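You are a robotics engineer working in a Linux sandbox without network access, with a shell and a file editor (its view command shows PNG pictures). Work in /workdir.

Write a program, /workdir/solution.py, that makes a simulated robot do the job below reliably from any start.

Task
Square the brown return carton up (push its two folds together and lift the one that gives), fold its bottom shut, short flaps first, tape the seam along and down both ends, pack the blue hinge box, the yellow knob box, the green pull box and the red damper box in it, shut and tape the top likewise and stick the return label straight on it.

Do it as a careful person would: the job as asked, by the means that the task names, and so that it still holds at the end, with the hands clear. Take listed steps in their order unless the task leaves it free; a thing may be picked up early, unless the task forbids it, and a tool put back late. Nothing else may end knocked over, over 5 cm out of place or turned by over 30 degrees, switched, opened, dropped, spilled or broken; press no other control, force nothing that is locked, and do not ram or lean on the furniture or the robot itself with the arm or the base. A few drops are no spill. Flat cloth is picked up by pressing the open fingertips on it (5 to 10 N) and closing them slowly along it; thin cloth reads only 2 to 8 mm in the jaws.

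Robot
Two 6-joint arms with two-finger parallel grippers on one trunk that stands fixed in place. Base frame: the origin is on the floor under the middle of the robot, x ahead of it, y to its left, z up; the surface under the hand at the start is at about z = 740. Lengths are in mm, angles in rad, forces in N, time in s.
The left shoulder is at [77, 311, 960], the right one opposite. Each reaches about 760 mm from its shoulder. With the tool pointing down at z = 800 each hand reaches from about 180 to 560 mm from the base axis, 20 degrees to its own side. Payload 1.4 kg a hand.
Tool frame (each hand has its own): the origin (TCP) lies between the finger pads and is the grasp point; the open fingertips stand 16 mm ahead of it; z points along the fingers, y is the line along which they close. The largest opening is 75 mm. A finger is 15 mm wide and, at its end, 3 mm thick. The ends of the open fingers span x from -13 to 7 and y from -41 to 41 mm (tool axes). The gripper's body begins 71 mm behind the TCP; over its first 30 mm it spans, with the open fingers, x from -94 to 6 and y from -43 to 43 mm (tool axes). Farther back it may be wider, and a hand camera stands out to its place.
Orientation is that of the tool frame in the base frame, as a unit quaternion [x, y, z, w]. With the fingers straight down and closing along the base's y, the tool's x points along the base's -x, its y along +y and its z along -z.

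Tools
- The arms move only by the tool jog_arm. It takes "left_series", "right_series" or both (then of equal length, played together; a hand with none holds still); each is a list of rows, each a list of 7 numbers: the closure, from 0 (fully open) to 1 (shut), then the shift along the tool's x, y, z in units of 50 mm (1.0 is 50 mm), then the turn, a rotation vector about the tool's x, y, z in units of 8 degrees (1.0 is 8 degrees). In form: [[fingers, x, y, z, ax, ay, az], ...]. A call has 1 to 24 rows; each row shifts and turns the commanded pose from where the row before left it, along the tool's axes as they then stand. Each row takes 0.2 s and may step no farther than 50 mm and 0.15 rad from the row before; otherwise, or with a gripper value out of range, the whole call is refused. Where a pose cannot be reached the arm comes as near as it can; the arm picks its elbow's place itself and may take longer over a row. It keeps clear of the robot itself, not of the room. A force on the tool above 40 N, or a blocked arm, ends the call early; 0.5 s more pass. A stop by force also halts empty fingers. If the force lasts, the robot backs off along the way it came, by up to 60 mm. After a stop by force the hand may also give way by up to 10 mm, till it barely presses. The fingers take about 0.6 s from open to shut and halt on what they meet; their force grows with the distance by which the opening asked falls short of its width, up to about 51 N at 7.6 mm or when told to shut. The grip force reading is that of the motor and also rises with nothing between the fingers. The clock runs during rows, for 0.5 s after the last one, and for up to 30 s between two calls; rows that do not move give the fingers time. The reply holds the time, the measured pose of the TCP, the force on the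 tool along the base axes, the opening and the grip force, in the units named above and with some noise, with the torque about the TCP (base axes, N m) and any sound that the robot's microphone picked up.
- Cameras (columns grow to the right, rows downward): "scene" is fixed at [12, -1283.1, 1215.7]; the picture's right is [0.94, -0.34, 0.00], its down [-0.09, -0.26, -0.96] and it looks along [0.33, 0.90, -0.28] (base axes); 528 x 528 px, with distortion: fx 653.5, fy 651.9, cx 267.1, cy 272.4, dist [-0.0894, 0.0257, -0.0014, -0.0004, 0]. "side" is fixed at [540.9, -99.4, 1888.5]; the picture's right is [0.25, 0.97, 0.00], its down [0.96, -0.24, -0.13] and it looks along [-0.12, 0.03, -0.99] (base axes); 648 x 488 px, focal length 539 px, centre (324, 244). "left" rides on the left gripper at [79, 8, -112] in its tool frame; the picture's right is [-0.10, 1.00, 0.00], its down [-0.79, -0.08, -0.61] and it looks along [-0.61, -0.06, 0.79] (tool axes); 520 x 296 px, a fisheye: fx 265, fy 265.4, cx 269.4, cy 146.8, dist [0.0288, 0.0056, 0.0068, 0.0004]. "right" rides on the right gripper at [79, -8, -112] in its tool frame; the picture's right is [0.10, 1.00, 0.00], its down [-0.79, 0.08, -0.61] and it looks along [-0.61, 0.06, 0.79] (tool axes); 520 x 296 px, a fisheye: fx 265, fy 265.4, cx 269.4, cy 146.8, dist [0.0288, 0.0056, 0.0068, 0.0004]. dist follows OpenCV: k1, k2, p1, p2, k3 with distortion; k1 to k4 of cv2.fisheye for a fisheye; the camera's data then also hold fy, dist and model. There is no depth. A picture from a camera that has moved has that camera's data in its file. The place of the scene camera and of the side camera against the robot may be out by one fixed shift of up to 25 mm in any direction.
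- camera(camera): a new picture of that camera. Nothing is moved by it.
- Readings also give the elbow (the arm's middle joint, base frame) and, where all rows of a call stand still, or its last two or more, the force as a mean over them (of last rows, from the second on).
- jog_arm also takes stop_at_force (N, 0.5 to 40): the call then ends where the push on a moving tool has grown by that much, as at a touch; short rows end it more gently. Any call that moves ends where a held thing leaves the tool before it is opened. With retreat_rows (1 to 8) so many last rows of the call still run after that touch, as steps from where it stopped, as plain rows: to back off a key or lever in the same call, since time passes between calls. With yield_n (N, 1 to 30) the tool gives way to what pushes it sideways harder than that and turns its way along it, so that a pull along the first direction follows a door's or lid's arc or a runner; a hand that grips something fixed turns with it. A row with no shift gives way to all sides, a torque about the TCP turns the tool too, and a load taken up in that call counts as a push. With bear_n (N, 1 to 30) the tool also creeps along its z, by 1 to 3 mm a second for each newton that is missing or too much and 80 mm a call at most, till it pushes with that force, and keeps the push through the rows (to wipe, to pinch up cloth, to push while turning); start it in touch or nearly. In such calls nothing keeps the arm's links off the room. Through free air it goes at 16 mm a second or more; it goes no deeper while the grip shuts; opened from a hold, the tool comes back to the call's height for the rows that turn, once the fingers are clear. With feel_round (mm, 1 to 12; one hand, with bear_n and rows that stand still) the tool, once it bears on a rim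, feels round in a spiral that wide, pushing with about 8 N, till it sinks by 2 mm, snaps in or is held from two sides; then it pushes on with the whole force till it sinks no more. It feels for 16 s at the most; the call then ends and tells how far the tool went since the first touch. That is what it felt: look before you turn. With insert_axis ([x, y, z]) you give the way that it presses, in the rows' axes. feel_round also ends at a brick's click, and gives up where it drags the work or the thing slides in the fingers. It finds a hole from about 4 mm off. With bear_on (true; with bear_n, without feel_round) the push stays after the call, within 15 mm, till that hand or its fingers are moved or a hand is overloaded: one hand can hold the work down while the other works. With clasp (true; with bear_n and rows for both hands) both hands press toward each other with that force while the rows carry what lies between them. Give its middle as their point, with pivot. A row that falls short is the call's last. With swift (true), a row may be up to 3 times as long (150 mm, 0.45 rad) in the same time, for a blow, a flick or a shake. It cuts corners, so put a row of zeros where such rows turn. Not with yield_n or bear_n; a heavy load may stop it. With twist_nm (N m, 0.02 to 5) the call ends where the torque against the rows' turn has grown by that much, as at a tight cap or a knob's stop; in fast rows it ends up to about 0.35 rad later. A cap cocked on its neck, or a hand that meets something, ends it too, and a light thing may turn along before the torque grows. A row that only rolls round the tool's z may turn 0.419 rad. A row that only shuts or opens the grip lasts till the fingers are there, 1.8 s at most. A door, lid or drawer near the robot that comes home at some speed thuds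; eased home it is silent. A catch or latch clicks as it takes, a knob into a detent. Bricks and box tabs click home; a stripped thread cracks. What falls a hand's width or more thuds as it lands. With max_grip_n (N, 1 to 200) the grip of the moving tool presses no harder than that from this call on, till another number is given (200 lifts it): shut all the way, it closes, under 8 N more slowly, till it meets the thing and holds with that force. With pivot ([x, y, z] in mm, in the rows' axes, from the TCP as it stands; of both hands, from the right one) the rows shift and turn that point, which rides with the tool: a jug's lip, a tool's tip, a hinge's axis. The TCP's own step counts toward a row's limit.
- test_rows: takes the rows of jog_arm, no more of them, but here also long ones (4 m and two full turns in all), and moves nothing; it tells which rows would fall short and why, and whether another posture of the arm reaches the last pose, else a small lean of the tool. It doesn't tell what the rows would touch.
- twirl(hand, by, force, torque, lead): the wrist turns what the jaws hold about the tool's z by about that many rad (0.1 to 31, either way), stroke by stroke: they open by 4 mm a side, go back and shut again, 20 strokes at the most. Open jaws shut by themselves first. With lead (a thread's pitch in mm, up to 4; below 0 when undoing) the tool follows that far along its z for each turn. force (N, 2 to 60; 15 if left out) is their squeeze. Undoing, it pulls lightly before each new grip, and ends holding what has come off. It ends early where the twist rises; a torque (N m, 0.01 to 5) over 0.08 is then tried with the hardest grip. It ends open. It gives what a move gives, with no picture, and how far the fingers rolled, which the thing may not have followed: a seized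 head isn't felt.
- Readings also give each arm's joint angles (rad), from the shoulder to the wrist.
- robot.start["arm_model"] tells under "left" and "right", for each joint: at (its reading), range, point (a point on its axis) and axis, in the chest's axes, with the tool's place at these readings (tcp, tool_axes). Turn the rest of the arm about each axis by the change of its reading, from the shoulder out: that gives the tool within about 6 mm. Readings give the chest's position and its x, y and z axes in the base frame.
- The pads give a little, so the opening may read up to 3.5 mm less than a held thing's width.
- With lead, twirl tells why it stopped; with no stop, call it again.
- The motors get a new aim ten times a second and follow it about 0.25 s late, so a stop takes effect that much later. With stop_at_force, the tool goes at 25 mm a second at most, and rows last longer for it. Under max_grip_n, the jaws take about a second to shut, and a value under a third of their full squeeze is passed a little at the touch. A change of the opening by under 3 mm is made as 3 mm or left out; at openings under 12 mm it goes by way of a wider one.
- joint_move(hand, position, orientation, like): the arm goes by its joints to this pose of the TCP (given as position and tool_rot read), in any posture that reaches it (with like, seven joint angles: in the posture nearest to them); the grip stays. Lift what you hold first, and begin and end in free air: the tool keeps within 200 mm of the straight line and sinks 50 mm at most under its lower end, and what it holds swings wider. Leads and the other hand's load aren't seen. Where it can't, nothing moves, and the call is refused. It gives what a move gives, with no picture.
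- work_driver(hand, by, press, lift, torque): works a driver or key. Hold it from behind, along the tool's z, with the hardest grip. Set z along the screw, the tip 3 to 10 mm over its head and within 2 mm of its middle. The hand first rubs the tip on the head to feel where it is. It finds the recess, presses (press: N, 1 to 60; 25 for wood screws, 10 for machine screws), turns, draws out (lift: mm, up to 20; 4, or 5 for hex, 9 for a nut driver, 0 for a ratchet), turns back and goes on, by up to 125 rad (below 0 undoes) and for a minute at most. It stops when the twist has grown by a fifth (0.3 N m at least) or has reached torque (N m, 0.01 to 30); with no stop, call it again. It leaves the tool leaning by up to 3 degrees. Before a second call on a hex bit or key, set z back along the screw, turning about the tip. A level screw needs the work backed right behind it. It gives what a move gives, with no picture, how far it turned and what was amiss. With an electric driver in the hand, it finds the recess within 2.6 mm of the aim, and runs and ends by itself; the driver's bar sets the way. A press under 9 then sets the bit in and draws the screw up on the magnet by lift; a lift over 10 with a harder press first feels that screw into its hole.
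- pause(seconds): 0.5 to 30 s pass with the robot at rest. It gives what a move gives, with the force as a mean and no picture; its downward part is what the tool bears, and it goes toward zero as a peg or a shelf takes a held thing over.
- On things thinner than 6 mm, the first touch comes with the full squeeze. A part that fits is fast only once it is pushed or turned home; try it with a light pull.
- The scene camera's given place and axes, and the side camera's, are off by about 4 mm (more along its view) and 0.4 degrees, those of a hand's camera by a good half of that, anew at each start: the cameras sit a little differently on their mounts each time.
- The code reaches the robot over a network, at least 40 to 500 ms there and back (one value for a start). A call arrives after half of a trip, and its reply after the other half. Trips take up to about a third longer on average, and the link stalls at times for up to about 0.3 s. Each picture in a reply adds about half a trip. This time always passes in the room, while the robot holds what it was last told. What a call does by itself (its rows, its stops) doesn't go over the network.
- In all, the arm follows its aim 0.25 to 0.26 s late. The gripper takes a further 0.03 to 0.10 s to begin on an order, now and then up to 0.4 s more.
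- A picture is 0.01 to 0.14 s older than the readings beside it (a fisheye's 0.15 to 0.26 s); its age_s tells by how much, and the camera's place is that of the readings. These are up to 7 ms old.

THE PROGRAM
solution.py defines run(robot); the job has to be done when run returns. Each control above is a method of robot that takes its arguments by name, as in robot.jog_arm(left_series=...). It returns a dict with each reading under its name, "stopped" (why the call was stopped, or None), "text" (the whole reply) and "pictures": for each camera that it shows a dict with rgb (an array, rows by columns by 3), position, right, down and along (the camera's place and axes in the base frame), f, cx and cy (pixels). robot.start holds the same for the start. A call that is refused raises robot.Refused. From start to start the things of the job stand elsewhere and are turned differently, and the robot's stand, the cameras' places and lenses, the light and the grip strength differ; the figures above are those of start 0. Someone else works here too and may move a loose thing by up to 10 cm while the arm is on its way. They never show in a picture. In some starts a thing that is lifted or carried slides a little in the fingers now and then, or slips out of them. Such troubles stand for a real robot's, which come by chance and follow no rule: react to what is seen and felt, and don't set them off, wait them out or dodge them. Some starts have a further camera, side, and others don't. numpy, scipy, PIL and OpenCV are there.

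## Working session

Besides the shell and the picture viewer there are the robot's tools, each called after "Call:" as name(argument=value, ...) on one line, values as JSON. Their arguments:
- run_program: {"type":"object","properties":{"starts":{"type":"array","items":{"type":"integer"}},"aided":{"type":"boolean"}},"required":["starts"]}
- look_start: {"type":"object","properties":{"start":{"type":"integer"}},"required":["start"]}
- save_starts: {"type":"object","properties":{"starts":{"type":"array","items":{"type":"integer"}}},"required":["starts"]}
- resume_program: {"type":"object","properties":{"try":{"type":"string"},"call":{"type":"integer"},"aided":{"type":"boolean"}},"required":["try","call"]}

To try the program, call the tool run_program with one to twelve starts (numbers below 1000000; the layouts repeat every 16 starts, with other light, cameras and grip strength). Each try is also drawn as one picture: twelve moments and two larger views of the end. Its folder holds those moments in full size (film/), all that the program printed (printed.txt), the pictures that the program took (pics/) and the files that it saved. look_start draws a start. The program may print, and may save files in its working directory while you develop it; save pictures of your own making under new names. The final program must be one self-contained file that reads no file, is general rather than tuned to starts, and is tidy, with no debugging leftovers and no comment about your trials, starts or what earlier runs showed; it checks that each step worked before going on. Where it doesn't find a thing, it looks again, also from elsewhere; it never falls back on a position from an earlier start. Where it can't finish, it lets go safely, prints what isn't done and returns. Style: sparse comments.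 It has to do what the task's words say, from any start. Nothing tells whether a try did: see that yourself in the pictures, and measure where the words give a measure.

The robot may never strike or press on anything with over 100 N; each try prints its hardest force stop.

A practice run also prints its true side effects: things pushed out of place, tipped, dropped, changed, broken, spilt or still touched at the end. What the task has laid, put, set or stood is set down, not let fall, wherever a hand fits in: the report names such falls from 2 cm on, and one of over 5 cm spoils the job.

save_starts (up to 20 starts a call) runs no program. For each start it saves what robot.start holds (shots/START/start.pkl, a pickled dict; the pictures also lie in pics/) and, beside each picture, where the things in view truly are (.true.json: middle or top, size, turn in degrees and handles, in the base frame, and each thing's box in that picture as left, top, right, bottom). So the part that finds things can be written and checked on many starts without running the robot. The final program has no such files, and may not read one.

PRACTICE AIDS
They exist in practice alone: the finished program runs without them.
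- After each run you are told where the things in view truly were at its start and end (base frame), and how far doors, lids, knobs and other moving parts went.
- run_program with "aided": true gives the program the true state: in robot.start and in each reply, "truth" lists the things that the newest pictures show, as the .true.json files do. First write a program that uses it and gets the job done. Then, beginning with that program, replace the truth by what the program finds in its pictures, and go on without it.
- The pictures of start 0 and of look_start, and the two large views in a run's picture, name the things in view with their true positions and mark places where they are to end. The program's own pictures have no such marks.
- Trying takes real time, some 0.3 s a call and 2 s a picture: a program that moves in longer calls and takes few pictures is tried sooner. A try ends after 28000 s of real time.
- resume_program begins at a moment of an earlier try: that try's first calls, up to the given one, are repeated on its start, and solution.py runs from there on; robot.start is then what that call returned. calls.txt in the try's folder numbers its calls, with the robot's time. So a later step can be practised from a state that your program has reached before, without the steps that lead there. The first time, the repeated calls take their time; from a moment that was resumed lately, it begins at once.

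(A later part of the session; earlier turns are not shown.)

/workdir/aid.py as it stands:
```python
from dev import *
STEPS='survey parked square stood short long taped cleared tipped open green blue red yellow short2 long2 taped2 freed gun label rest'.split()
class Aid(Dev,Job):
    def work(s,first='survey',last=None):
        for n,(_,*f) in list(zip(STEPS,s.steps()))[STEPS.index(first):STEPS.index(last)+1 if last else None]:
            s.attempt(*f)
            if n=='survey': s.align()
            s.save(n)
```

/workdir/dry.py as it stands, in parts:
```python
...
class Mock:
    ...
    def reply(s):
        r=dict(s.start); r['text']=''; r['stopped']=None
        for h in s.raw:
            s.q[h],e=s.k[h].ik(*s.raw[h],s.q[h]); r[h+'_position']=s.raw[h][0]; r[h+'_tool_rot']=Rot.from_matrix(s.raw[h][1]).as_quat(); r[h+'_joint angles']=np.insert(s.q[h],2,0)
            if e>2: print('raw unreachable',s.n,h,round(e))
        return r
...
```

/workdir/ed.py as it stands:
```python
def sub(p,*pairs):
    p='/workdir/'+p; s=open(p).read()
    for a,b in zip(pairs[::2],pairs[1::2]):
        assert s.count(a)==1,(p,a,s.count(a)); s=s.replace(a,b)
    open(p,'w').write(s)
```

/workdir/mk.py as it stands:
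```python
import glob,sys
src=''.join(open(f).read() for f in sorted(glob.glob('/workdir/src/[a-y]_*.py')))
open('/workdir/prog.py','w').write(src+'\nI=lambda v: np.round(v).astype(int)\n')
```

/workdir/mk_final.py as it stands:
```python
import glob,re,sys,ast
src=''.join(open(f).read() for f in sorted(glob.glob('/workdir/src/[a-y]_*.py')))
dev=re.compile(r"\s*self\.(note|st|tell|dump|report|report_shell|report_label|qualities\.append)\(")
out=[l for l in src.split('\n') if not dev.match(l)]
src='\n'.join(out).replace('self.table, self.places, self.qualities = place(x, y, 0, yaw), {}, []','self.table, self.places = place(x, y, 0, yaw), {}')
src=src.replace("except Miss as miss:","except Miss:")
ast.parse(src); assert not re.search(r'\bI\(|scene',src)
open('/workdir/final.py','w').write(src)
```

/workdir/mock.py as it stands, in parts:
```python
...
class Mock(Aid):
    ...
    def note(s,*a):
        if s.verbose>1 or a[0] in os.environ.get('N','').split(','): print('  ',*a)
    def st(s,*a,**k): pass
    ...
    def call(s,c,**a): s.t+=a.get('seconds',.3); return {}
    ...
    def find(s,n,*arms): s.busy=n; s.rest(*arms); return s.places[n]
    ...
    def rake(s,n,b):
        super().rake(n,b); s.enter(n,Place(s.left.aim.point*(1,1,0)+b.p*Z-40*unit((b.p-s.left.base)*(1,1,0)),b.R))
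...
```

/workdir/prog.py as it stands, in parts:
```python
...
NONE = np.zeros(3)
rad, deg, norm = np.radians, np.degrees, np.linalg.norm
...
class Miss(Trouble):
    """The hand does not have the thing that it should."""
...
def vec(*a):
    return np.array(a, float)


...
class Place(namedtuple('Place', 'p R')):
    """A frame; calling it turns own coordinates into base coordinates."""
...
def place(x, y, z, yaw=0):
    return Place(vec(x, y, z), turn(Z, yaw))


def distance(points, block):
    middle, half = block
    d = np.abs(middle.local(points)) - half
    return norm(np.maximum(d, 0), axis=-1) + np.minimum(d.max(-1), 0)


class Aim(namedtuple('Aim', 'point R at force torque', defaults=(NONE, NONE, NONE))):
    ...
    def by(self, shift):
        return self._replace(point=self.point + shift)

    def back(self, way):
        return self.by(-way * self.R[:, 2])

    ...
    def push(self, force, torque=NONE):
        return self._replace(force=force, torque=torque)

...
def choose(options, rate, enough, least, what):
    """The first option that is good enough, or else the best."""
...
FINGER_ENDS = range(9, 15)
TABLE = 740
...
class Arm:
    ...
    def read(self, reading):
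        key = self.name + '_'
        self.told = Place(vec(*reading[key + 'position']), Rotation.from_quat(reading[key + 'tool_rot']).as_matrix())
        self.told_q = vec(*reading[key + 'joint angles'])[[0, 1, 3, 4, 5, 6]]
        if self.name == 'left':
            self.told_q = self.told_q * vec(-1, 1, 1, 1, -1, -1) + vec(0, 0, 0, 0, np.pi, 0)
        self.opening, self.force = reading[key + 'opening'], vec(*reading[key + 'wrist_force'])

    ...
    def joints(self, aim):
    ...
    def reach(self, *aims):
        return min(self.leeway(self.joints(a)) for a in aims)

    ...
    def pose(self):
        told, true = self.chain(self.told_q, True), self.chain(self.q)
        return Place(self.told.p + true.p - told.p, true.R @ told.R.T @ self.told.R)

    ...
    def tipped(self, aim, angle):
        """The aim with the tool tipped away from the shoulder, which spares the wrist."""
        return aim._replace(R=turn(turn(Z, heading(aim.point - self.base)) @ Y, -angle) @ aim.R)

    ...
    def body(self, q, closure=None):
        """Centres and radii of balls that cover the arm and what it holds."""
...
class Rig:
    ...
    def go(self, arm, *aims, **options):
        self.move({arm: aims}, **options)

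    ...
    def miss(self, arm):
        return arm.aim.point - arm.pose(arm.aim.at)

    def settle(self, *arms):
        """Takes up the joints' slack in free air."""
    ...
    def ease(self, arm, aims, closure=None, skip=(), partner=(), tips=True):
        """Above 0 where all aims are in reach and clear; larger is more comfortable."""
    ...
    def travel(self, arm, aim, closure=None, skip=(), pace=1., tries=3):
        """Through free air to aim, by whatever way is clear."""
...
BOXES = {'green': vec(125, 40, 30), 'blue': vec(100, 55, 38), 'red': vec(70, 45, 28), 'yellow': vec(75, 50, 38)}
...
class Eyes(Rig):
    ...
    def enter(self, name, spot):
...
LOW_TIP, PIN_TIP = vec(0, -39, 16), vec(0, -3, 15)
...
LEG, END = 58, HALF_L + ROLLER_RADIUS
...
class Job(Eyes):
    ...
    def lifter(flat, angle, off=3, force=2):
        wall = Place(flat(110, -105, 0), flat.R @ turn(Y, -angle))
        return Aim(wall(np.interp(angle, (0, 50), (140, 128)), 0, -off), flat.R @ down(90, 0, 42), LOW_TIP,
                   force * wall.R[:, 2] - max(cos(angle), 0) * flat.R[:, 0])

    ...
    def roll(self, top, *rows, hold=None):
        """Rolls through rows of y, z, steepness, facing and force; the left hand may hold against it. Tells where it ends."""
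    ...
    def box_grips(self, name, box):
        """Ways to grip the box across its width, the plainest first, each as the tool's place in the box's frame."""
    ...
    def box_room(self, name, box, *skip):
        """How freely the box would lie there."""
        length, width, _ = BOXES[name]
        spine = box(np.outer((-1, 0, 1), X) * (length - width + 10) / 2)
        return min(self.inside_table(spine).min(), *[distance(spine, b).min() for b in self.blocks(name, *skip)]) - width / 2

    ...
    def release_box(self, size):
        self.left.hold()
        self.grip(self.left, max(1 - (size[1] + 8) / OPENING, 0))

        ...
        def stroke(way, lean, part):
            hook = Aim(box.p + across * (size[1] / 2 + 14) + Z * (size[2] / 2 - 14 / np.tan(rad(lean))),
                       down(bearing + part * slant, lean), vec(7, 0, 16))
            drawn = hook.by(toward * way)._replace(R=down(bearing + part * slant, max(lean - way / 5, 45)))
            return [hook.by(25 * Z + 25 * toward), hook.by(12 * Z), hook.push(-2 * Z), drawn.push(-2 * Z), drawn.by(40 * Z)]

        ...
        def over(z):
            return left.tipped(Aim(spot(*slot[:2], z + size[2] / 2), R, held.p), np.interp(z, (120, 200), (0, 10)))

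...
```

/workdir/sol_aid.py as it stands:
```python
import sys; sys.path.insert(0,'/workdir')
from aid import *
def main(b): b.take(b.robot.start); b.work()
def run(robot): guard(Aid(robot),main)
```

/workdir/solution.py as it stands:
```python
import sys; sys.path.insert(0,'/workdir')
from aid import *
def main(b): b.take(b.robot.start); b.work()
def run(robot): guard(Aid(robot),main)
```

```bash
cd /workdir && cat ed.py && cp -r src src_104 && python3 - <<'E'
from ed import sub
sub('h_job','''        self.go(right, outside.by((floor + 5) * Z), outside.by((floor + 1.5) * Z), step=3)
        self.settle(right)
        self.go(right, under.by((floor + 1.5) * Z), step=4)
        self.note('floor', floor); self.st('under', right)
''','''        for level in floor + vec(1.5, 0, -1.5):
            self.go(right, outside.by((floor + 4) * Z), outside.by(level * Z), step=3)
            self.settle(right)
            self.go(right, under.by(level * Z), step=4)
            self.note('floor', floor, right.pose(LOW_TIP)[2] - TABLE - floor); self.st('under', right)
            if right.pose(LOW_TIP)[2] < TABLE + floor + 2.6:  # any higher, it is between the layers
                break
''')
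sub('h_job','''        self.go(right, *[self.lifter(flat, a, 8, 0) for a in range(135, 60, -10)], self.lifter(flat, 55, 25, 0), step=15)
''','''        self.go(right, *[self.lifter(flat, a, 8, 0) for a in range(135, 80, -10)], self.lifter(flat, 80, 8, 0).back(60), step=15)
''')
sub('i_tape','''self.roll(top, (END + 5, 0, 15, 90, 0), (END + 5, -10, low, 90, 0))''','''self.roll(top, (END + 5, 0, 15, 90, 0), (END + 5, -20, low, 90, 0))''')
sub('i_tape','''(END + 5, -10, low, 90, 0), (END, -10, low, 90, 1), (END, -12, low, 90, 7),''','''(END + 5, -20, low, 90, 0), (END, -20, low, 90, 1), (END, -22, low, 90, 7),''')
sub('i_tape','''for z in (-10, -LEG)]''','''for z in (-20, -LEG)]''')
sub('i_tape','''self.travel(right, aim.by(70 * Z), pace=.7)''','''self.travel(right, aim.by(90 * Z), pace=.7)''')
sub('i_tape','''(30, 20, 10, 0, -10, -40, 0, 30, 60)''','''(30, 20, 10, 0, -10, -40, 0, 30, 60, 60)''')
sub('e_things','''(141, -50, 0, 16))''','''(141, -50, -14, 17), (141, -50, 14, 17))''')
sub('b_arm','FINGER_ENDS = range(9, 15)','HAND, FINGER_ENDS = slice(10, None), slice(10, 16)')
sub('c_rig','''        if arm.adrift:
            told = arm.told
            self.call('joint_move', hand=arm.name, position=told.p.tolist(),
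                      orientation=Rotation.from_matrix(told.R).as_quat().tolist())
            arm.sent, arm.adrift = told, False
''','''        for goal in [Place(arm.told.p + up * vec(.5, 0, 1), arm.told.R) for up in (0, 25, 60)]:
            with suppress(Trouble):
                if arm.adrift:
                    self.call('joint_move', hand=arm.name, position=goal.p.tolist(),
                              orientation=Rotation.from_matrix(goal.R).as_quat().tolist())
                    arm.sent, arm.adrift = goal, False
''')
sub('c_rig','''                    arm.sent, arm.adrift = arm.told, True
''','''                    arm.sent, arm.adrift = arm.sent if arm.weight and not reply['stopped'] else arm.told, True
''')
sub('c_rig','''    def route(self''','''    def freedom(self, arm, *aims):
        """Above 0 where the elbow is bent enough to be steady, and the robot lets the hand come so near itself."""
        q = np.array([arm.joints(aim) for aim in aims]) - arm.offset
        centres, radii = arm.body(q, 0)
        gaps = np.minimum(distance(centres, self.room['robot'][0]) - 28, norm(centres - arm.base, axis=-1) - 77) - radii
        return min(deg(q[:, 2]).min() - 44, gaps[:, HAND].min())

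    def route(self''')
sub('g_eyes','''        return list(islice((aim for aim in aims if self.ease(arm, [aim], closure, partner=None) > 20), 12))''',
'''        aims = (aim for aim in aims if self.ease(arm, [aim], closure, partner=None) > 20 and self.freedom(arm, aim) > 0)
        return list(islice(aims, 12))''')
sub('g_eyes','''                self.go(arm, arm.aim.push(NONE).by(max(TABLE + 110 - arm.aim.point[2], 0) * Z), step=20)
''','''                lifted = arm.aim.push(NONE).by(max(TABLE + 110 - arm.aim.point[2], 0) * Z)
                self.go(arm, choose([arm.tipped(lifted, a) for a in (0, 10, 20)], arm.reach, 18, -np.inf, 'to draw back'), step=20)
''')
sub('j_pack','product((0, 10, 20, 30, 40, 48), (0, -8, 8)','product((0, 10, 20, 30, 40, 48, -10, -20), (0, -8, 8)')
sub('j_pack','''        self.st('down', left)
''','''        self.st('down', left)
        if norm(self.miss(left)) > 11:
            raise Miss(f'the fingers do not get round the {name} box')
''')
sub('j_pack','''min(room, self.ease(left, aims, closure, [name, 'table']))''','''min(room, self.ease(left, aims, closure, [name, 'table']), self.freedom(left, *aims))''')
sub('j_pack','''            return min(room + 5, self.ease(left, stroke(*option), .6, [name, 'work'], tips=False))''',
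'''            aims = stroke(*option)
            return min(room + 5, self.ease(left, aims, .6, [name, 'work'], tips=False), self.freedom(left, *aims) + 6)''')
sub('j_pack','''    def get_ready(self, name):
        """Turns and moves the box until it is out of the way and can be taken from above; gives that grip."""
        left = self.left
        for _ in range(7):
            box = self.find(name, left)
            grip = next((g for g in self.box_grips(name, box) if left.reach(g[0], g[0].by(45 * Z)) > 2
                         and self.ease(left, [g[0]], g[1], [name, 'table', 'work']) > 0), None)
''','''    def box_grip(self, name, box):
        left = self.left
        for aim, closure, plain in self.box_grips(name, box):
            aims = aim, aim.by(45 * Z)
            if left.reach(*aims) > 2 and min(self.freedom(left, *aims), self.ease(left, [aim], closure, [name, 'table', 'work'])) > 0:
                return aim, closure, plain
        return None

    def get_ready(self, name):
        """Turns and moves the box until it is out of the way and can be taken from above; gives that grip."""
        for _ in range(7):
            box = self.find(name, self.left)
            grip = self.box_grip(name, box)
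''')
sub('j_pack','''            raise Miss(f'the {name} box is not in the carton')
''','''            raise Miss(f'the {name} box is not in the carton')
        self.packed += (name,)
''')
sub('j_pack','''        if name in self.room:
''','''        if name not in self.packed:
''')
sub('h_job','labelled, pin_height = False, 5','packed, labelled, pin_height = (), False, 5')
E
grep -n "FINGER_ENDS" src/* mock.py; cat src/k_label.py; cat mm
```

```text
def sub(p,*pairs):
    p='/workdir/'+p; s=open(p).read()
    for a,b in zip(pairs[::2],pairs[1::2]):
        assert s.count(a)==1,(p,a,s.count(a)); s=s.replace(a,b)
    open(p,'w').write(s)
src/b_arm.py:11:FINGER_ENDS = range(9, 15)
src/c_rig.py:139:        return min(2 * leeway, (gaps if tips else np.delete(gaps, FINGER_ENDS, 1)).min())
mock.py:32:                q=arm.aim_q; names=[k for k,b in s.room.items() for _ in b]+['shoulder','other']; g=s.gaps(arm,q); g[list(FINGER_ENDS)]+=8

    # the label

    @staticmethod
    def label_grip(label, slant, pitch=33, y=-42, z=0):
        return Aim(label(0, y, z), label.R @ turn(X, -pitch) @ turn(Z, 90 + slant) @ frame(X, Y), TIP)

    def peeling(self, label, slant, pitch):
        return [self.label_grip(label, slant, pitch, y, z) for y, z in ((-80, 3), (-42, 3), (-52, 10), (-75, 30), (-100, 95))]

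    def laying(self, label, slant):
        return [self.label_grip(label, slant, 33, y, z) for y, z in ((-28, 90), (-15, 70), (-22, 55), (-30, 40), (-36, 22), (-39, 7))]

    @staticmethod
    def label_place(carton):
        return Place(carton(-33, 0, BASE + CARD), carton.R)

    @staticmethod
    def fed_label(feeder):
        return Place(feeder(0, -26, 75), feeder.R)

    def last_stand(self):
        """Slides the shut carton to where it is clear of the gun's place and the label can be laid."""
        right, label, balls = self.right, self.fed_label(self.places['feeder']), self.gun_home(GUN_BALLS[:, :3])
        self.peel = choose(sorted(product(range(-30, 51, 10), (25, 30, 35, 40)), key=lambda grip: abs(grip[0]) + 2 * grip[1]), lambda grip: self.ease(
            right, self.peeling(label, *grip), .6, ['feeder', 'gun', 'carton'], tips=False), 10, -5, 'to take the label')

        def rate(spot):
            block = spot.block((-HALF_W, -HALF_L, 0), (HALF_W, HALF_L, BASE))
            return min((distance(balls, block) - GUN_BALLS[:, 3]).min() - 35, distance(label.p, block) - 150,
                       self.ease(right, self.laying(self.label_place(spot), self.peel[0]), 1, ['carton', 'gun']))

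        spots = [place(430, y, TABLE, yaw) for yaw in (0, -10, -20) for y in range(-20, 161, 20)]
        spot = choose(spots, rate, 12, -20, 'for the carton')
        self.note('last stand', self.peel, I(spot.p), round(spot.yaw))
        self.stand_at(spot, BASE)

    def take_label(self):
        right = self.right
        feeder = self.find('feeder', right)
        label = self.find_label(self.views, self.fed_label(feeder))
        if label is None:
            raise Trouble('there is no label on the feeder')
        slant = self.peel[0]
        pitch = choose(range(25, 46, 5), lambda pitch: self.ease(right, self.peeling(label, slant, pitch), .6, ['feeder'], tips=False),
                       10, -10, 'to take the label')
        aims = self.peeling(label, slant, pitch)
        self.travel(right, aims[0], .6)
        self.check_stayed('feeder', right)
        self.settle(right)
        self.go(right, aims[1], step=10)
        self.grip(right, 1)
        self.go(right, *aims[2:], step=8)
        hanging = Place(aims[-1].point, label.R @ turn(X, -pitch - 14))
        right.hold(balls=[(*right.pose.local(hanging(x, y, 0)), 20) for x, y in product((-22, 22), (10, 45, 85))])

    def lay_label(self):
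        """Holds the label over its place, straightens it by the other hand's camera and lays it on, far end first."""
        left, right = self.arms
        spot, slant = self.label_place(self.carton), self.peel[0]
        self.travel(right, self.laying(spot, slant)[0], pace=.6)
        self.settle(right)
        right.hold()
        self.room['label'] = [spot.block((-45, -50, 0), (45, 60, 105))]
        label = self.find_label(self.circle(left, spot(0, 0, 60), 4, 230, 320, 15), Place(spot(0, 0, 62), spot.R), 42)
        del self.room['label']
        if label is None:
            raise Miss('the label was missed')
        change = turn(Z, wrap(spot.yaw - label.yaw))
        aims = self.laying(Place(spot.p + change @ (spot.p - label.p) * (1, 1, 0), change @ spot.R), slant)
        self.go(right, aims[0], step=4, swing=1)
        self.settle(right)
        self.go(right, *aims[1:], step=6)
        self.tell('return label')
        tack = self.dabs(spot, [15], 1)[0]
        self.travel(left, tack.by(40 * Z), 1)
        self.go(left, tack.by(8 * Z), step=15)
        self.press(left, tack, 6)
        self.grip(right, .85)
        self.labelled = True
        self.go(right, *[aims[-1].by(spot.R @ vec(0, y, z)) for y, z in ((-23, 3), (-41, 13), (-50, 45))], step=5)
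        self.go(left, tack, tack.by(12 * Z), step=8)
        self.tell('return label')

    def dabs(self, label, places, closure):
        """Aims for the left fingertips, side by side, at places along the label."""
        def way(lean):
            return [Aim(label(0, y, 0), label.R @ down(-90, lean), vec(4, 0, 16)) for y in places]

        return way(choose((25, 35, 15, 45), lambda lean: self.ease(self.left, way(lean), closure, ['carton']), 12, -5, 'to press the label'))

    def stick_label(self):
        left, right = self.arms
        if not self.labelled:
            self.handle(right, 'feeder', lambda: (self.take_label(), self.lay_label()))
        self.rest(right)
        spot = self.label_place(self.carton)
        dabs = self.dabs(spot, range(48, -49, -12), .4)
        self.travel(left, dabs[0].by(20 * Z), .4)
        self.go(left, *[aim for dab in dabs for aim in (dab.by(8 * Z), dab, dab.push(-11 * Z), dab, dab.by(8 * Z))], dabs[-1].by(40 * Z))
        self.find_carton(Stance(BASE, *SHUT))
        spot = self.label_place(self.carton)
        label = self.find_label(self.views, spot)
        self.tell('return label')
        if label is None or abs(wrap(label.yaw - spot.yaw)) > 6:
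            raise Trouble('the label does not lie straight')
#!/bin/bash
# mm first last layouts...
export OMP_NUM_THREADS=1 OPENBLAS_NUM_THREADS=1; a=$1; b=$2; shift 2; cd /workdir
echo $@ | tr ' ' '\n' | xargs -P2 -I{} sh -c "timeout 280 python3 mock.py $a $b {} > v/m{} 2>&1"; for l in $@; do cat v/m$l; done | sed 's/  */ /g; s/\[ /[/g'Traceback (most recent call last):
  File "<stdin>", line 2, in <module>
  File "/workdir/ed.py", line 2, in sub
    p='/workdir/'+p; s=open(p).read()
                       ~~~~^^^
FileNotFoundError: [Errno 2] No such file or directory: '/workdir/h_job'
```

```bash
cd /workdir && cat > ed.py <<'E'
def sub(p,*pairs):
    p='/workdir/'+(p if '.' in p else f'src/{p}.py'); s=open(p).read()
    for a,b in zip(pairs[::2],pairs[1::2]):
        if s.count(a)!=1: print('!!! FAILED',p,a[:70],s.count(a)); continue
        s=s.replace(a,b)
    open(p,'w').write(s)
E
sed -i 's/g\[list(FINGER_ENDS)\]/g[FINGER_ENDS]/' mock.py; python3 - <<'E'
from ed import sub
sub('h_job','''        self.go(right, outside.by((floor + 5) * Z), outside.by((floor + 1.5) * Z), step=3)
        self.settle(right)
        self.go(right, under.by((floor + 1.5) * Z), step=4)
        self.note('floor', floor); self.st('under', right)
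''','''        for level in floor + vec(1.5, 0, -1.5):
            self.go(right, outside.by((floor + 4) * Z), outside.by(level * Z), step=3)
            self.settle(right)
            self.go(right, under.by(level * Z), step=4)
            self.note('floor', floor, right.pose(LOW_TIP)[2] - TABLE - floor); self.st('under', right)
            if right.pose(LOW_TIP)[2] < TABLE + floor + 2.6:  # any higher, it is between the layers
                break
''','''        self.go(right, *[self.lifter(flat, a, 8, 0) for a in range(135, 60, -10)], self.lifter(flat, 55, 25, 0), step=15)
''','''        self.go(right, *[self.lifter(flat, a, 8, 0) for a in range(135, 80, -10)], self.lifter(flat, 80, 8, 0).back(60), step=15)
''','labelled, pin_height = False, 5','packed, labelled, pin_height = frozenset(), False, 5')
sub('i_tape','''self.roll(top, (END + 5, 0, 15, 90, 0), (END + 5, -10, low, 90, 0))''','''self.roll(top, (END + 5, 0, 15, 90, 0), (END + 5, -20, low, 90, 0))''',
'''(END + 5, -10, low, 90, 0), (END, -10, low, 90, 1), (END, -12, low, 90, 7),''','''(END + 5, -20, low, 90, 0), (END, -20, low, 90, 1), (END, -22, low, 90, 7),''',
'''for z in (-10, -LEG)]''','''for z in (-20, -LEG)]''',
'''self.travel(right, aim.by(70 * Z), pace=.7)''','''self.travel(right, aim.by(90 * Z), pace=.7)''',
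'''(30, 20, 10, 0, -10, -40, 0, 30, 60)''','''(30, 20, 10, 0, -10, -40, 0, 30, 60, 60)''')
sub('e_things','''(141, -50, 0, 16))''','''(141, -50, -14, 17), (141, -50, 14, 17))''')
sub('b_arm','FINGER_ENDS = range(9, 15)','HAND, FINGER_ENDS = slice(10, None), slice(10, 16)')
sub('c_rig','''        if arm.adrift:
            told = arm.told
            self.call('joint_move', hand=arm.name, position=told.p.tolist(),
                      orientation=Rotation.from_matrix(told.R).as_quat().tolist())
            arm.sent, arm.adrift = told, False
''','''        for goal in [Place(arm.told.p + up * vec(.5, 0, 1), arm.told.R) for up in (0, 25, 60)]:
            with suppress(Trouble):
                if arm.adrift:
                    self.call('joint_move', hand=arm.name, position=goal.p.tolist(),
                              orientation=Rotation.from_matrix(goal.R).as_quat().tolist())
                    arm.sent, arm.adrift = goal, False
''','''                    arm.sent, arm.adrift = arm.told, True
''','''                    arm.sent, arm.adrift = arm.sent if arm.weight and not reply['stopped'] else arm.told, True
''','''    def route(self''','''    def freedom(self, arm, *aims):
        """Above 0 where the elbow is bent enough to be steady, and the robot lets the hand come so near itself."""
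        q = np.array([arm.joints(aim) for aim in aims]) - arm.offset
        centres, radii = arm.body(q, 0)
        gaps = np.minimum(distance(centres, self.room['robot'][0]) - 28, norm(centres - arm.base, axis=-1) - 77) - radii
        return min(deg(q[:, 2]).min() - 44, gaps[:, HAND].min())

    def route(self''')
sub('g_eyes','''        return list(islice((aim for aim in aims if self.ease(arm, [aim], closure, partner=None) > 20), 12))''',
'''        aims = (aim for aim in aims if self.ease(arm, [aim], closure, partner=None) > 20 and self.freedom(arm, aim) > 0)
        return list(islice(aims, 12))''','''                self.go(arm, arm.aim.push(NONE).by(max(TABLE + 110 - arm.aim.point[2], 0) * Z), step=20)
''','''                lifted = arm.aim.push(NONE).by(max(TABLE + 110 - arm.aim.point[2], 0) * Z)
                self.go(arm, choose([arm.tipped(lifted, a) for a in (0, 10, 20)], arm.reach, 18, -np.inf, 'to draw back'), step=20)
''')
sub('j_pack','product((0, 10, 20, 30, 40, 48), (0, -8, 8)','product((0, 10, 20, 30, 40, 48, -10, -20), (0, -8, 8)',
'''        self.st('down', left)
''','''        self.st('down', left)
        if norm(self.miss(left)) > 11:
            raise Miss(f'the fingers do not get round the {name} box')
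''','''min(room, self.ease(left, aims, closure, [name, 'table']))''','''min(room, self.ease(left, aims, closure, [name, 'table']), self.freedom(left, *aims))''',
'''            return min(room + 5, self.ease(left, stroke(*option), .6, [name, 'work'], tips=False))''',
'''            aims = stroke(*option)
            return min(room + 5, self.ease(left, aims, .6, [name, 'work'], tips=False), self.freedom(left, *aims) + 6)''',
'''    def get_ready(self, name):
        """Turns and moves the box until it is out of the way and can be taken from above; gives that grip."""
        left = self.left
        for _ in range(7):
            box = self.find(name, left)
            grip = next((g for g in self.box_grips(name, box) if left.reach(g[0], g[0].by(45 * Z)) > 2
                         and self.ease(left, [g[0]], g[1], [name, 'table', 'work']) > 0), None)
''','''    def box_grip(self, name, box):
        left = self.left
        for aim, closure, plain in self.box_grips(name, box):
            aims = aim, aim.by(45 * Z)
            if left.reach(*aims) > 2 and min(self.freedom(left, *aims), self.ease(left, [aim], closure, [name, 'table', 'work'])) > 0:
                return aim, closure, plain
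        return None

    def get_ready(self, name):
        """Turns and moves the box until it is out of the way and can be taken from above; gives that grip."""
        for _ in range(7):
            box = self.find(name, self.left)
            grip = self.box_grip(name, box)
''','''        self.release_box(size)
        self.go(left, over(120), step=20)
''','''        self.release_box(size)
        self.packed |= {name}
        self.go(left, over(120), step=20)
''','''        if not inside:
''','''        if not inside:
            self.packed -= {name}
''','''        if name in self.room:
''','''        if name not in self.packed:
''')
E
python3 mk.py; grep -h " down l" runs/10*/log.txt runs/09*/log.txt runs/088*/log.txt | python3 -c "
import sys,re,numpy as np
d=[np.linalg.norm(list(map(int,re.findall(r'-?\d+',l.split('miss')[1])[:3]))) for l in sys.stdin]; print(len(d),np.round(sorted(d)[-12:]))"
cat > t26.py <<'E'
from mock import *
b=Mock(int(sys.argv[1])); 
for n in BOXES: del b.room[n]
del b.room['carton']; del b.room['gun']
for name in ('green','blue'):
  print(name)
  for y in range(560,140,-60):
    s=''
    for x in range(200,740,30):
        c=''
        for yaw in (0,45,90,135):
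            box=place(x,y,TABLE+BOXES[name][2]/2,yaw); b.enter(name,box)
            if b.box_room(name,box)<-15: c+=' '; continue
            g=b.box_grip(name,box)
            if g: c+='.' if g[2] else 'l'
            else:
                b.travel=b.go=b.settle=lambda *a,**k:0
                try: b.rake(name,box); c+='R'
                except Trouble: c+='X'
        s+=c+'|'
    print(y,s)
  del b.room[name]
print('    '+'|'.join('%4d'%x for x in range(200,740,30)))
E
tail -25 mock.py | cut -c1-220; OMP_NUM_THREADS=1 python3 t26.py 7
```

```text
119 [ 9.  9. 11. 11. 11. 11. 11. 16. 17. 18. 43. 46.]
        g=s.gaps(arm,np.array([arm.q,goal]),skip=skip)
        for e in (0,1):
            for j,k in enumerate(names):
                if g[e,:,j].min()<0: s.flag(f'travel {arm.name} {("starts","ends")[e]} in {k} {g[e,:,j].min():.0f} ball {g[e,:,j].argmin()}')
        return super().route(arm,goal,skip)
    def find(s,n,*arms): s.busy=n; s.rest(*arms); return s.places[n]
    def drag(s,a,b): super().drag(a,b); m=place(*b[:2],TABLE,b[2]); s.enter('carton',Place(m(-75,0,0),m.R))
    def find_carton(s,st,*o):
        s.rest(*s.arms); s.shear=0; s.stance=st; s.longs,s.shorts=vec(*[st.longs[0]]*2),vec(*[st.shorts[0]]*2); s.views=[]
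        s.carton_lies(s.carton,st.height) if st.lying else s.carton_stands(s.carton,st.height,FLAP*cos(min(st.longs[0],st.shorts[0]))+4)
    def tape_shown(s,h): return 1
    def attempt(s,f,d=None): f()
    def pin_flat(s,f):
        with suppress(Miss): super().pin_flat(f)
    def find_label(s,v,spot,droop=0): return spot
    def pinch_flap(s,*a):
        r=super().pinch_flap(*a); r[0].opening=3; return r
    def take_box(s,n,*a): s.left.opening=BOXES[n][1]; return super().take_box(n,*a)
    def rake(s,n,b):
        super().rake(n,b); s.enter(n,Place(s.left.aim.point*(1,1,0)+b.p*Z-40*unit((b.p-s.left.base)*(1,1,0)),b.R))
if __name__=='__main__':
    for lay in map(int,sys.argv[3:]):
        print('layout',lay); m=Mock(lay); m.verbose=int(os.environ.get('V',1))
        try: m.work(sys.argv[1],sys.argv[2])
        except Trouble as e: print('   TROUBLE',e,[f.name for f in traceback.extract_tb(sys.exc_info()[2])][2:5])
green
560   . | ...|....|....|....|....|....|....|....|ll..|lll.|ll.l|llll|llll|lllR|llRR|llRR|llRR|
500   l | l..|....|....|....|....|....|....|....|....|ll..|ll..|llll|llll|llll|llRR|llRR|llRR|
440   X | l..|l...|....|....|....|....|....|....|....|....|ll..|ll..|llll|llll|llRl|llRl|llRR|
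380   X | l.l|l...|....|....|....|....|....|....|....|....|....|ll.l|llll|llRl|llRl|llRl|llRl|
320   X | l.l|l...|....|....|....|....|....|....|....|....|....|ll.l|llll|llRl|llRl|llRl|llRl|
260   X | l.l|l...|....|....|....|....|....|....|....|....|....|ll.l|llll|llRl|llR |lR  |R   |
200   X | l.l|l...|....|....|....|....|....|....|....|....|l...|ll.l|llll|llRl|  R |    |    |
blue
560     |....|....|....|....|....|....|....|....|ll..|lll.|ll.l|llll|llll|llRR|llRR|llRR|llRR|
500     |.l..|....|....|....|....|....|....|....|....|ll..|ll..|llll|llll|llll|llRR|llRR|llRR|
440     |ll..|l...|....|....|....|....|....|....|....|....|ll..|ll..|llll|llll|llRl|llRl|llRR|
380     |ll.l|l...|....|....|....|....|....|....|....|....|....|ll.l|llll|llRl|llRl|llRl|llRR|
320     |ll.l|l...|....|....|....|....|....|....|....|....|....|ll.l|llll|llRl|llRl|llRl|llRl|
260     |ll.l|l...|....|....|....|....|....|....|....|....|....|ll.l|llll|llRl| lR |    |    |
200     |ll.l|l...|....|....|....|....|....|....|....|....|l...|ll.l|llll|llRl|  R |    |    |
     200| 230| 260| 290| 320| 350| 380| 410| 440| 470| 500| 530| 560| 590| 620| 650| 680| 710
```

```bash
cd /workdir && grep -A1 " down l" runs/10*/log.txt runs/09*/log.txt runs/088*/log.txt | python3 -c "
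import sys,re,numpy as np
L=sys.stdin.read().split('\n')
for i,l in enumerate(L):
    if ' down l' in l and np.linalg.norm(list(map(int,re.findall(r'-?\d+',l.split('miss')[1])[:3])))>8: print(re.sub(' +',' ',l[5:16]+l.split('down l')[1]+' ||'+L[i+1].split('miss')[1]))"
```

```text
104_start53 [553 258 741] miss [6 1 9] [ 0 -2 0] F [-4 1 3] o 64 || [-1 2 10] [0 0 0] F [-1 0 3] o 39
104_start54 [634 506 759] miss [ -4 -2 -10] [-1 1 0] F [ 0 0 -1] o 69 || [-3 -2 -5] [-1 1 0] F [0 0 0] o 44
104_start55 [591 353 768] miss [ 0 1 -18] [0 0 0] F [-2 0 8] o 64 || [ -6 1 -18] [0 2 0] F [3 0 9] o 0
104_start55 [645 353 763] miss [ -3 -2 -10] [0 1 0] F [-3 -1 1] o 64 || [-14 -3 -15] [ 0 3 -1] F [2 0 4] o 0
104_start56 [526 282 740] miss [ 4 1 10] [ 0 -1 0] F [3 0 0] o 64 || [ 4 0 10] [ 0 -1 0] F [0 0 1] o 39
104_start56 [654 404 766] miss [ -9 -3 -13] [-1 2 0] F [-2 0 0] o 69 || [-5 -2 -4] [-1 1 0] F [2 1 0] o 46
104_start56 [513 240 743] miss [ 5 -1 7] [0 0 0] F [0 0 1] o 64 || [ 5 0 10] [ 0 -1 0] F [0 0 1] o 39
104_start57 [598 526 765] miss [-6 0 -7] [-1 1 0] F [0 0 0] o 75 || [-3 -2 -3] [-1 1 0] F [0 0 2] o 54Traceback (most recent call last):
  File "<string>", line 5, in <module>
    if ' down l' in l and np.linalg.norm(list(map(int,re.findall(r'-?\d+',l.split('miss')[1])[:3])))>8: print(re.sub(' +',' ',l[5:16]+l.split('down l')[1]+' ||'+L[i+1].split('miss')[1]))
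                                                                                                                                                                 ~~~~~~~~~~~~~~~~~~~~^^^
IndexError: list index out of range
```

```bash
cd /workdir && python3 - <<'E'
from ed import sub
sub('j_pack','if norm(self.miss(left)) > 11:','if norm(self.miss(left)) > 22:')
E
python3 mk.py; nproc; time N=rake ./mm parked rest 0 1 2 3 4 5 6 7 8 9 10 11 12 13 14 15 | grep -v "^ *$" | awk '!s[$0]++' | cut -c1-130 | grep -E "layout|TROUBLE|rake|Error|gun|box|ready|square|robot" | head -90
```

```text
2
layout 0
 self.handle(self.left, name, lambda: self.put_in(name, self.take_box(name, *self.get_ready(name)), SLOTS[name]))
 inside = self.box_inside(name, self.look(left))
 File "/workdir/prog.py", line 1178, in box_inside
AttributeError: 'NoneType' object has no attribute 'sample'
layout 1
 rake 100 [89 11 -44]
 rake 70 [70 9 -71]
layout 2
layout 3
layout 4
layout 5
 rake 100 [65 -28 -71]
layout 6
 rake 100 [76 8 -64]
layout 7
layout 8
layout 9
layout 10
layout 11
layout 12
 rake 100 [69 17 -71]
 rake 100 [72 -40 -57]
 rake 100 [62 -34 -71]
layout 13
layout 14
 rake 100 [70 13 -71]
layout 15
real	0m38.362s
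user	1m14.026s
sys	0m0.898s
```

```bash
cd /workdir && sed -i 's/    def tape_shown(s,h): return 1/    def tape_shown(s,h): return 1\n    box_inside=lambda s,*a: True/' mock.py && time ./mm parked rest 0 1 2 3 4 5 6 7 8 9 10 11 12 13 14 15 > v/mock_all.txt; grep -E "TROUBLE|Error" v/mock_all.txt; grep -v layout v/mock_all.txt | sed -E 's/:[0-9]+//; s/\[[^]]*\]//g' | awk '{k=$1" "$2; if ($2=="travel") k=$1" "$3" "$4" "$6; n[k]++; if(!(k in ex)) ex[k]=$0} END {for (k in n) print n[k], ex[k]}' | sort -rn | cut -c1-110 | head -50
```

```text
real	1m3.932s
user	2m4.065s
sys	0m0.951s
```

```bash
cd /workdir && head -5 v/mock_all.txt; wc -l v/mock_all.txt; V=1 python3 mock.py parked rest 10 | tail
```

```text
layout 0
layout 1
layout 2
layout 3
layout 4
16 v/mock_all.txt
layout 10
```

```bash
cd /workdir && cp sol_aid.py solution.py && python3 mk.py && python3 mk_final.py
```

```text
(no output)
```

Call:
run_program(starts=[60,61,62,63,64,65,66,67,68,69,70,71], aided=true)

```text
start 60: the program ran to its end; ended at 2118 s after 1311 calls; force stops 0; side effects: none; picture: runs/107_start60/film.png
truly, at the start (base frame, mm): brown return carton middle [430.0, 133.0, 742.0], turned -94.0 degrees; blue hinge box middle [457.0, 318.0, 759.0], turned 5.0 degrees; brown return carton inside top [386.0, 137.0, 818.0], turned -94.0 degrees; yellow knob box middle [555.0, 435.0, 759.0], turned 135.0 degrees; green pull box middle [685.0, 58.0, 755.0], turned -119.0 degrees; red damper box middle [673.0, 280.0, 754.0], turned -76.0 degrees; return label middle [547.0, -405.0, 815.0], turned -90.0 degrees; label feeder middle [573.0, -404.0, 777.0], turned -90.0 degrees; red tape gun middle [545.0, -205.0, 769.0], turned 24.0 degrees; brown return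 carton right bottom flap middle [331.0, -45.0, 744.0], turned to -0.0 degrees (shut 90.0, open 0.0); brown return carton right wall middle [416.0, -51.0, 744.0], turned to 2.0 degrees (shut 90.0, open 0.0); brown return carton back bottom flap middle [330.0, -9.0, 751.0], turned to 0.0 degrees (shut 90.0, open 0.0)
truly, at the end (base frame, mm): brown return carton middle [518.0, 20.0, 792.0], turned -91.0 degrees; blue hinge box middle [469.0, 34.0, 766.0], turned -91.0 degrees; brown return carton inside top [441.0, 21.0, 748.0], turned -91.0 degrees; yellow knob box middle [465.0, 34.0, 804.0], turned -92.0 degrees; green pull box middle [410.0, 31.0, 762.0], turned 89.0 degrees; red damper box middle [409.0, 37.0, 791.0], turned 90.0 degrees; return label middle [405.0, 18.0, 845.0], turned 0.0 degrees; label feeder middle [573.0, -405.0, 777.0], turned -90.0 degrees; brown return carton left wall middle [443.0, 132.0, 792.0], turned to 89.3 degrees (shut 90.0, open 0.0); brown return carton left top flap middle [443.0, 94.0, 839.0], turned to 89.9 degrees (shut 90.0, open 0.0); red tape gun middle [535.0, -205.0, 769.0], turned 24.0 degrees; brown return carton right wall middle [440.0, -91.0, 792.0], turned to 89.3 degrees (shut 90.0, open 0.0)
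truly, parts that move: brown return carton right bottom flap turns from 90 (shut) to 0 (open) degrees: -0 at the start, -0 to 154.3 on the way, 89.8 at the end; brown return carton right wall turns from 90 (shut) to 0 (open) degrees: 2 at the start, 2 to 133.7 on the way, 89.3 at the end; brown return carton back bottom flap turns from 90 (shut) to 0 (open) degrees: 0 at the start, -8.8 to 90.8 on the way, 90 at the end; brown return carton left bottom flap turns from 90 (shut) to 0 (open) degrees: 0 at the start, 0 to 154.5 on the way, 89.7 at the end; brown return carton front bottom flap turns from 90 (shut) to 0 (open) degrees: 0 at the start, -1 to 90.9 on the way, 90 at the end; brown return carton left wall turns from 90 (shut) to 0 (open) degrees: 2 at the start, 2 to 133.7 on the way, 89.3 at the end; brown return carton left top flap turns from 90 (shut) to 0 (open) degrees: 0 at the start, -2.7 to 101 on the way, 89.9 at the end; brown return carton front top flap turns from 90 (shut) to 0 (open) degrees: 0 at the start, -9.4 to 90.3 on the way, 90.2 at the end

start 61: the program ran to its end; ended at 2349 s after 1368 calls; force stops 0; side effects: none; picture: runs/107_start61/film.png
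truly, at the start (base frame, mm): brown return carton middle [371.0, 115.0, 742.0], turned -94.0 degrees; blue hinge box middle [349.0, 321.0, 759.0], turned 55.0 degrees; brown return carton inside top [326.0, 119.0, 818.0], turned -94.0 degrees; yellow knob box middle [324.0, 516.0, 759.0], turned -161.0 degrees; green pull box middle [555.0, 361.0, 755.0], turned 11.0 degrees; red damper box middle [472.0, 525.0, 754.0], turned 67.0 degrees; return label middle [551.0, -436.0, 815.0], turned -65.0 degrees; brown return carton back bottom flap middle [271.0, -27.0, 751.0], turned to 0.0 degrees (shut 90.0, open 0.0); brown return carton right bottom flap middle [272.0, -63.0, 744.0], turned to -0.0 degrees (shut 90.0, open 0.0); brown return carton back wall middle [359.0, -34.0, 751.0], turned to 178.0 degrees (shut 90.0, open 0.0); brown return carton right wall middle [357.0, -69.0, 744.0], turned to 2.0 degrees (shut 90.0, open 0.0); brown return carton front bottom flap middle [282.0, 122.0, 742.0], turned to 0.0 degrees (shut 90.0, open 0.0); brown return carton left bottom flap middle [289.0, 157.0, 748.0], turned to 0.0 degrees (shut 90.0, open 0.0); brown return carton left wall middle [373.0, 150.0, 748.0], turned to 2.0 degrees (shut 90.0, open 0.0); brown return carton back top flap middle [448.0, -41.0, 751.0], turned to 0.0 degrees (shut 90.0, open 0.0); brown return carton right top flap middle [441.0, -76.0, 744.0], turned to -0.0 degrees (shut 90.0, open 0.0)
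truly, at the end (base frame, mm): brown return carton middle [520.0, -21.0, 792.0], turned -92.0 degrees; blue hinge box middle [472.0, -7.0, 766.0], turned -92.0 degrees; yellow knob box middle [474.0, -8.0, 804.0], turned 88.0 degrees; green pull box middle [411.0, -13.0, 762.0], turned -92.0 degrees; red damper box middle [413.0, -7.0, 791.0], turned -92.0 degrees; return label middle [408.0, -16.0, 845.0], turned -3.0 degrees; label feeder middle [575.0, -425.0, 777.0], turned -65.0 degrees; red tape gun middle [497.0, -267.0, 769.0], turned -4.0 degrees; brown return carton right wall middle [440.0, -131.0, 792.0], turned to 89.6 degrees (shut 90.0, open 0.0); brown return carton right top flap middle [441.0, -93.0, 837.0], turned to 93.8 degrees (shut 90.0, open 0.0); brown return carton left wall middle [447.0, 93.0, 792.0], turned to 89.6 degrees (shut 90.0, open 0.0)
truly, parts that move: brown return carton back bottom flap turns from 90 (shut) to 0 (open) degrees: 0 at the start, -11.1 to 90.6 on the way, 90 at the end; brown return carton right bottom flap turns from 90 (shut) to 0 (open) degrees: -0 at the start, -0 to 153.7 on the way, 89.7 at the end; brown return carton back wall turns from 90 (shut) to 0 (open) degrees: 178 at the start, 49.1 to 178 on the way, 90.4 at the end; brown return carton right wall turns from 90 (shut) to 0 (open) degrees: 2 at the start, 2 to 130.9 on the way, 89.6 at the end; brown return carton front bottom flap turns from 90 (shut) to 0 (open) degrees: 0 at the start, -1.5 to 90.6 on the way, 90 at the end; brown return carton left bottom flap turns from 90 (shut) to 0 (open) degrees: 0 at the start, 0 to 153.9 on the way, 89.7 at the end; brown return carton left wall turns from 90 (shut) to 0 (open) degrees: 2 at the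 start, 2 to 130.9 on the way, 89.6 at the end; brown return carton back top flap turns from 90 (shut) to 0 (open) degrees: 0 at the start, -0.8 to 90.3 on the way, 90.2 at the end

start 62: the program ran to its end; ended at 1158 s after 642 calls; force stops 0; side effects: none; picture: runs/107_start62/film.png
truly, at the start (base frame, mm): brown return carton middle [460.0, 101.0, 742.0], turned -102.0 degrees; blue hinge box middle [371.0, 365.0, 759.0], turned -2.0 degrees; brown return carton inside top [416.0, 110.0, 818.0], turned -102.0 degrees; yellow knob box middle [491.0, 294.0, 759.0], turned 118.0 degrees; green pull box middle [617.0, 329.0, 755.0], turned -30.0 degrees; red damper box middle [679.0, 219.0, 754.0], turned 100.0 degrees; return label middle [680.0, -436.0, 815.0], turned -89.0 degrees; brown return carton back bottom flap middle [342.0, -27.0, 751.0], turned to 0.0 degrees (shut 90.0, open 0.0); brown return carton right bottom flap middle [339.0, -62.0, 744.0], turned to -0.0 degrees (shut 90.0, open 0.0); brown return carton back wall middle [429.0, -45.0, 751.0], turned to 178.0 degrees (shut 90.0, open 0.0); brown return carton front bottom flap middle [373.0, 120.0, 742.0], turned to 0.0 degrees (shut 90.0, open 0.0); brown return carton left bottom flap middle [384.0, 153.0, 748.0], turned to 0.0 degrees (shut 90.0, open 0.0); brown return carton back top flap middle [516.0, -64.0, 751.0], turned to 0.0 degrees (shut 90.0, open 0.0); brown return carton left wall middle [467.0, 136.0, 748.0], turned to 2.0 degrees (shut 90.0, open 0.0); brown return carton front top flap middle [547.0, 83.0, 742.0], turned to 0.0 degrees (shut 90.0, open 0.0); red tape gun middle [517.0, -265.0, 769.0], turned 4.0 degrees
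truly, at the end (base frame, mm): brown return carton middle [376.0, -103.0, 866.0], turned -84.0 degrees; blue hinge box middle [371.0, 365.0, 759.0], turned -2.0 degrees; brown return carton inside top [453.0, -95.0, 911.0], turned -84.0 degrees; yellow knob box middle [491.0, 294.0, 759.0], turned 118.0 degrees; green pull box middle [617.0, 329.0, 755.0], turned -30.0 degrees; red damper box middle [679.0, 219.0, 754.0], turned 100.0 degrees; return label middle [680.0, -436.0, 815.0], turned -89.0 degrees; brown return carton front bottom flap middle [407.0, -100.0, 940.0], turned to 53.5 degrees (shut 90.0, open 0.0); brown return carton left bottom flap middle [445.0, -22.0, 911.0], turned to 93.4 degrees (shut 90.0, open 0.0); brown return carton right bottom flap middle [460.0, -168.0, 912.0], turned to 92.6 degrees (shut 90.0, open 0.0); brown return carton back bottom flap middle [499.0, -91.0, 940.0], turned to 53.4 degrees (shut 90.0, open 0.0); brown return carton left wall middle [442.0, 16.0, 866.0], turned to 89.8 degrees (shut 90.0, open 0.0); brown return carton front top flap middle [377.0, -103.0, 778.0], turned to 0.3 degrees (shut 90.0, open 0.0); brown return carton right wall middle [464.0, -206.0, 866.0], turned to 89.8 degrees (shut 90.0, open 0.0); brown return carton back wall middle [529.0, -88.0, 866.0], turned to 90.2 degrees (shut 90.0, open 0.0); brown return carton left top flap middle [442.0, 16.0, 782.0], turned to -0.0 degrees (shut 90.0, open 0.0)
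truly, parts that move: brown return carton back bottom flap turns from 90 (shut) to 0 (open) degrees: 0 at the start, -9.1 to 90.5 on the way, 53.4 at the end; brown return carton right bottom flap turns from 90 (shut) to 0 (open) degrees: -0 at the start, -0 to 152.5 on the way, 92.6 at the end; brown return carton back wall turns from 90 (shut) to 0 (open) degrees: 178 at the start, 47.4 to 178 on the way, 90.2 at the end; brown return carton front bottom flap turns from 90 (shut) to 0 (open) degrees: 0 at the start, -0.9 to 90.6 on the way, 53.5 at the end; brown return carton left bottom flap turns from 90 (shut) to 0 (open) degrees: 0 at the start, 0 to 153.6 on the way, 93.4 at the end; brown return carton back top flap turns from 90 (shut) to 0 (open) degrees: 0 at the start, -1.5 to 2.4 on the way, 1.5 at the end; brown return carton left wall turns from 90 (shut) to 0 (open) degrees: 2 at the start, 2 to 132.6 on the way, 89.8 at the end; brown return carton front top flap turns from 90 (shut) to 0 (open) degrees: 0 at the start, 0 to 5.6 on the way, 0.3 at the end

start 63: the program ran to its end; ended at 2056 s after 1287 calls; force stops 0; side effects: none; picture: runs/107_start63/film.png
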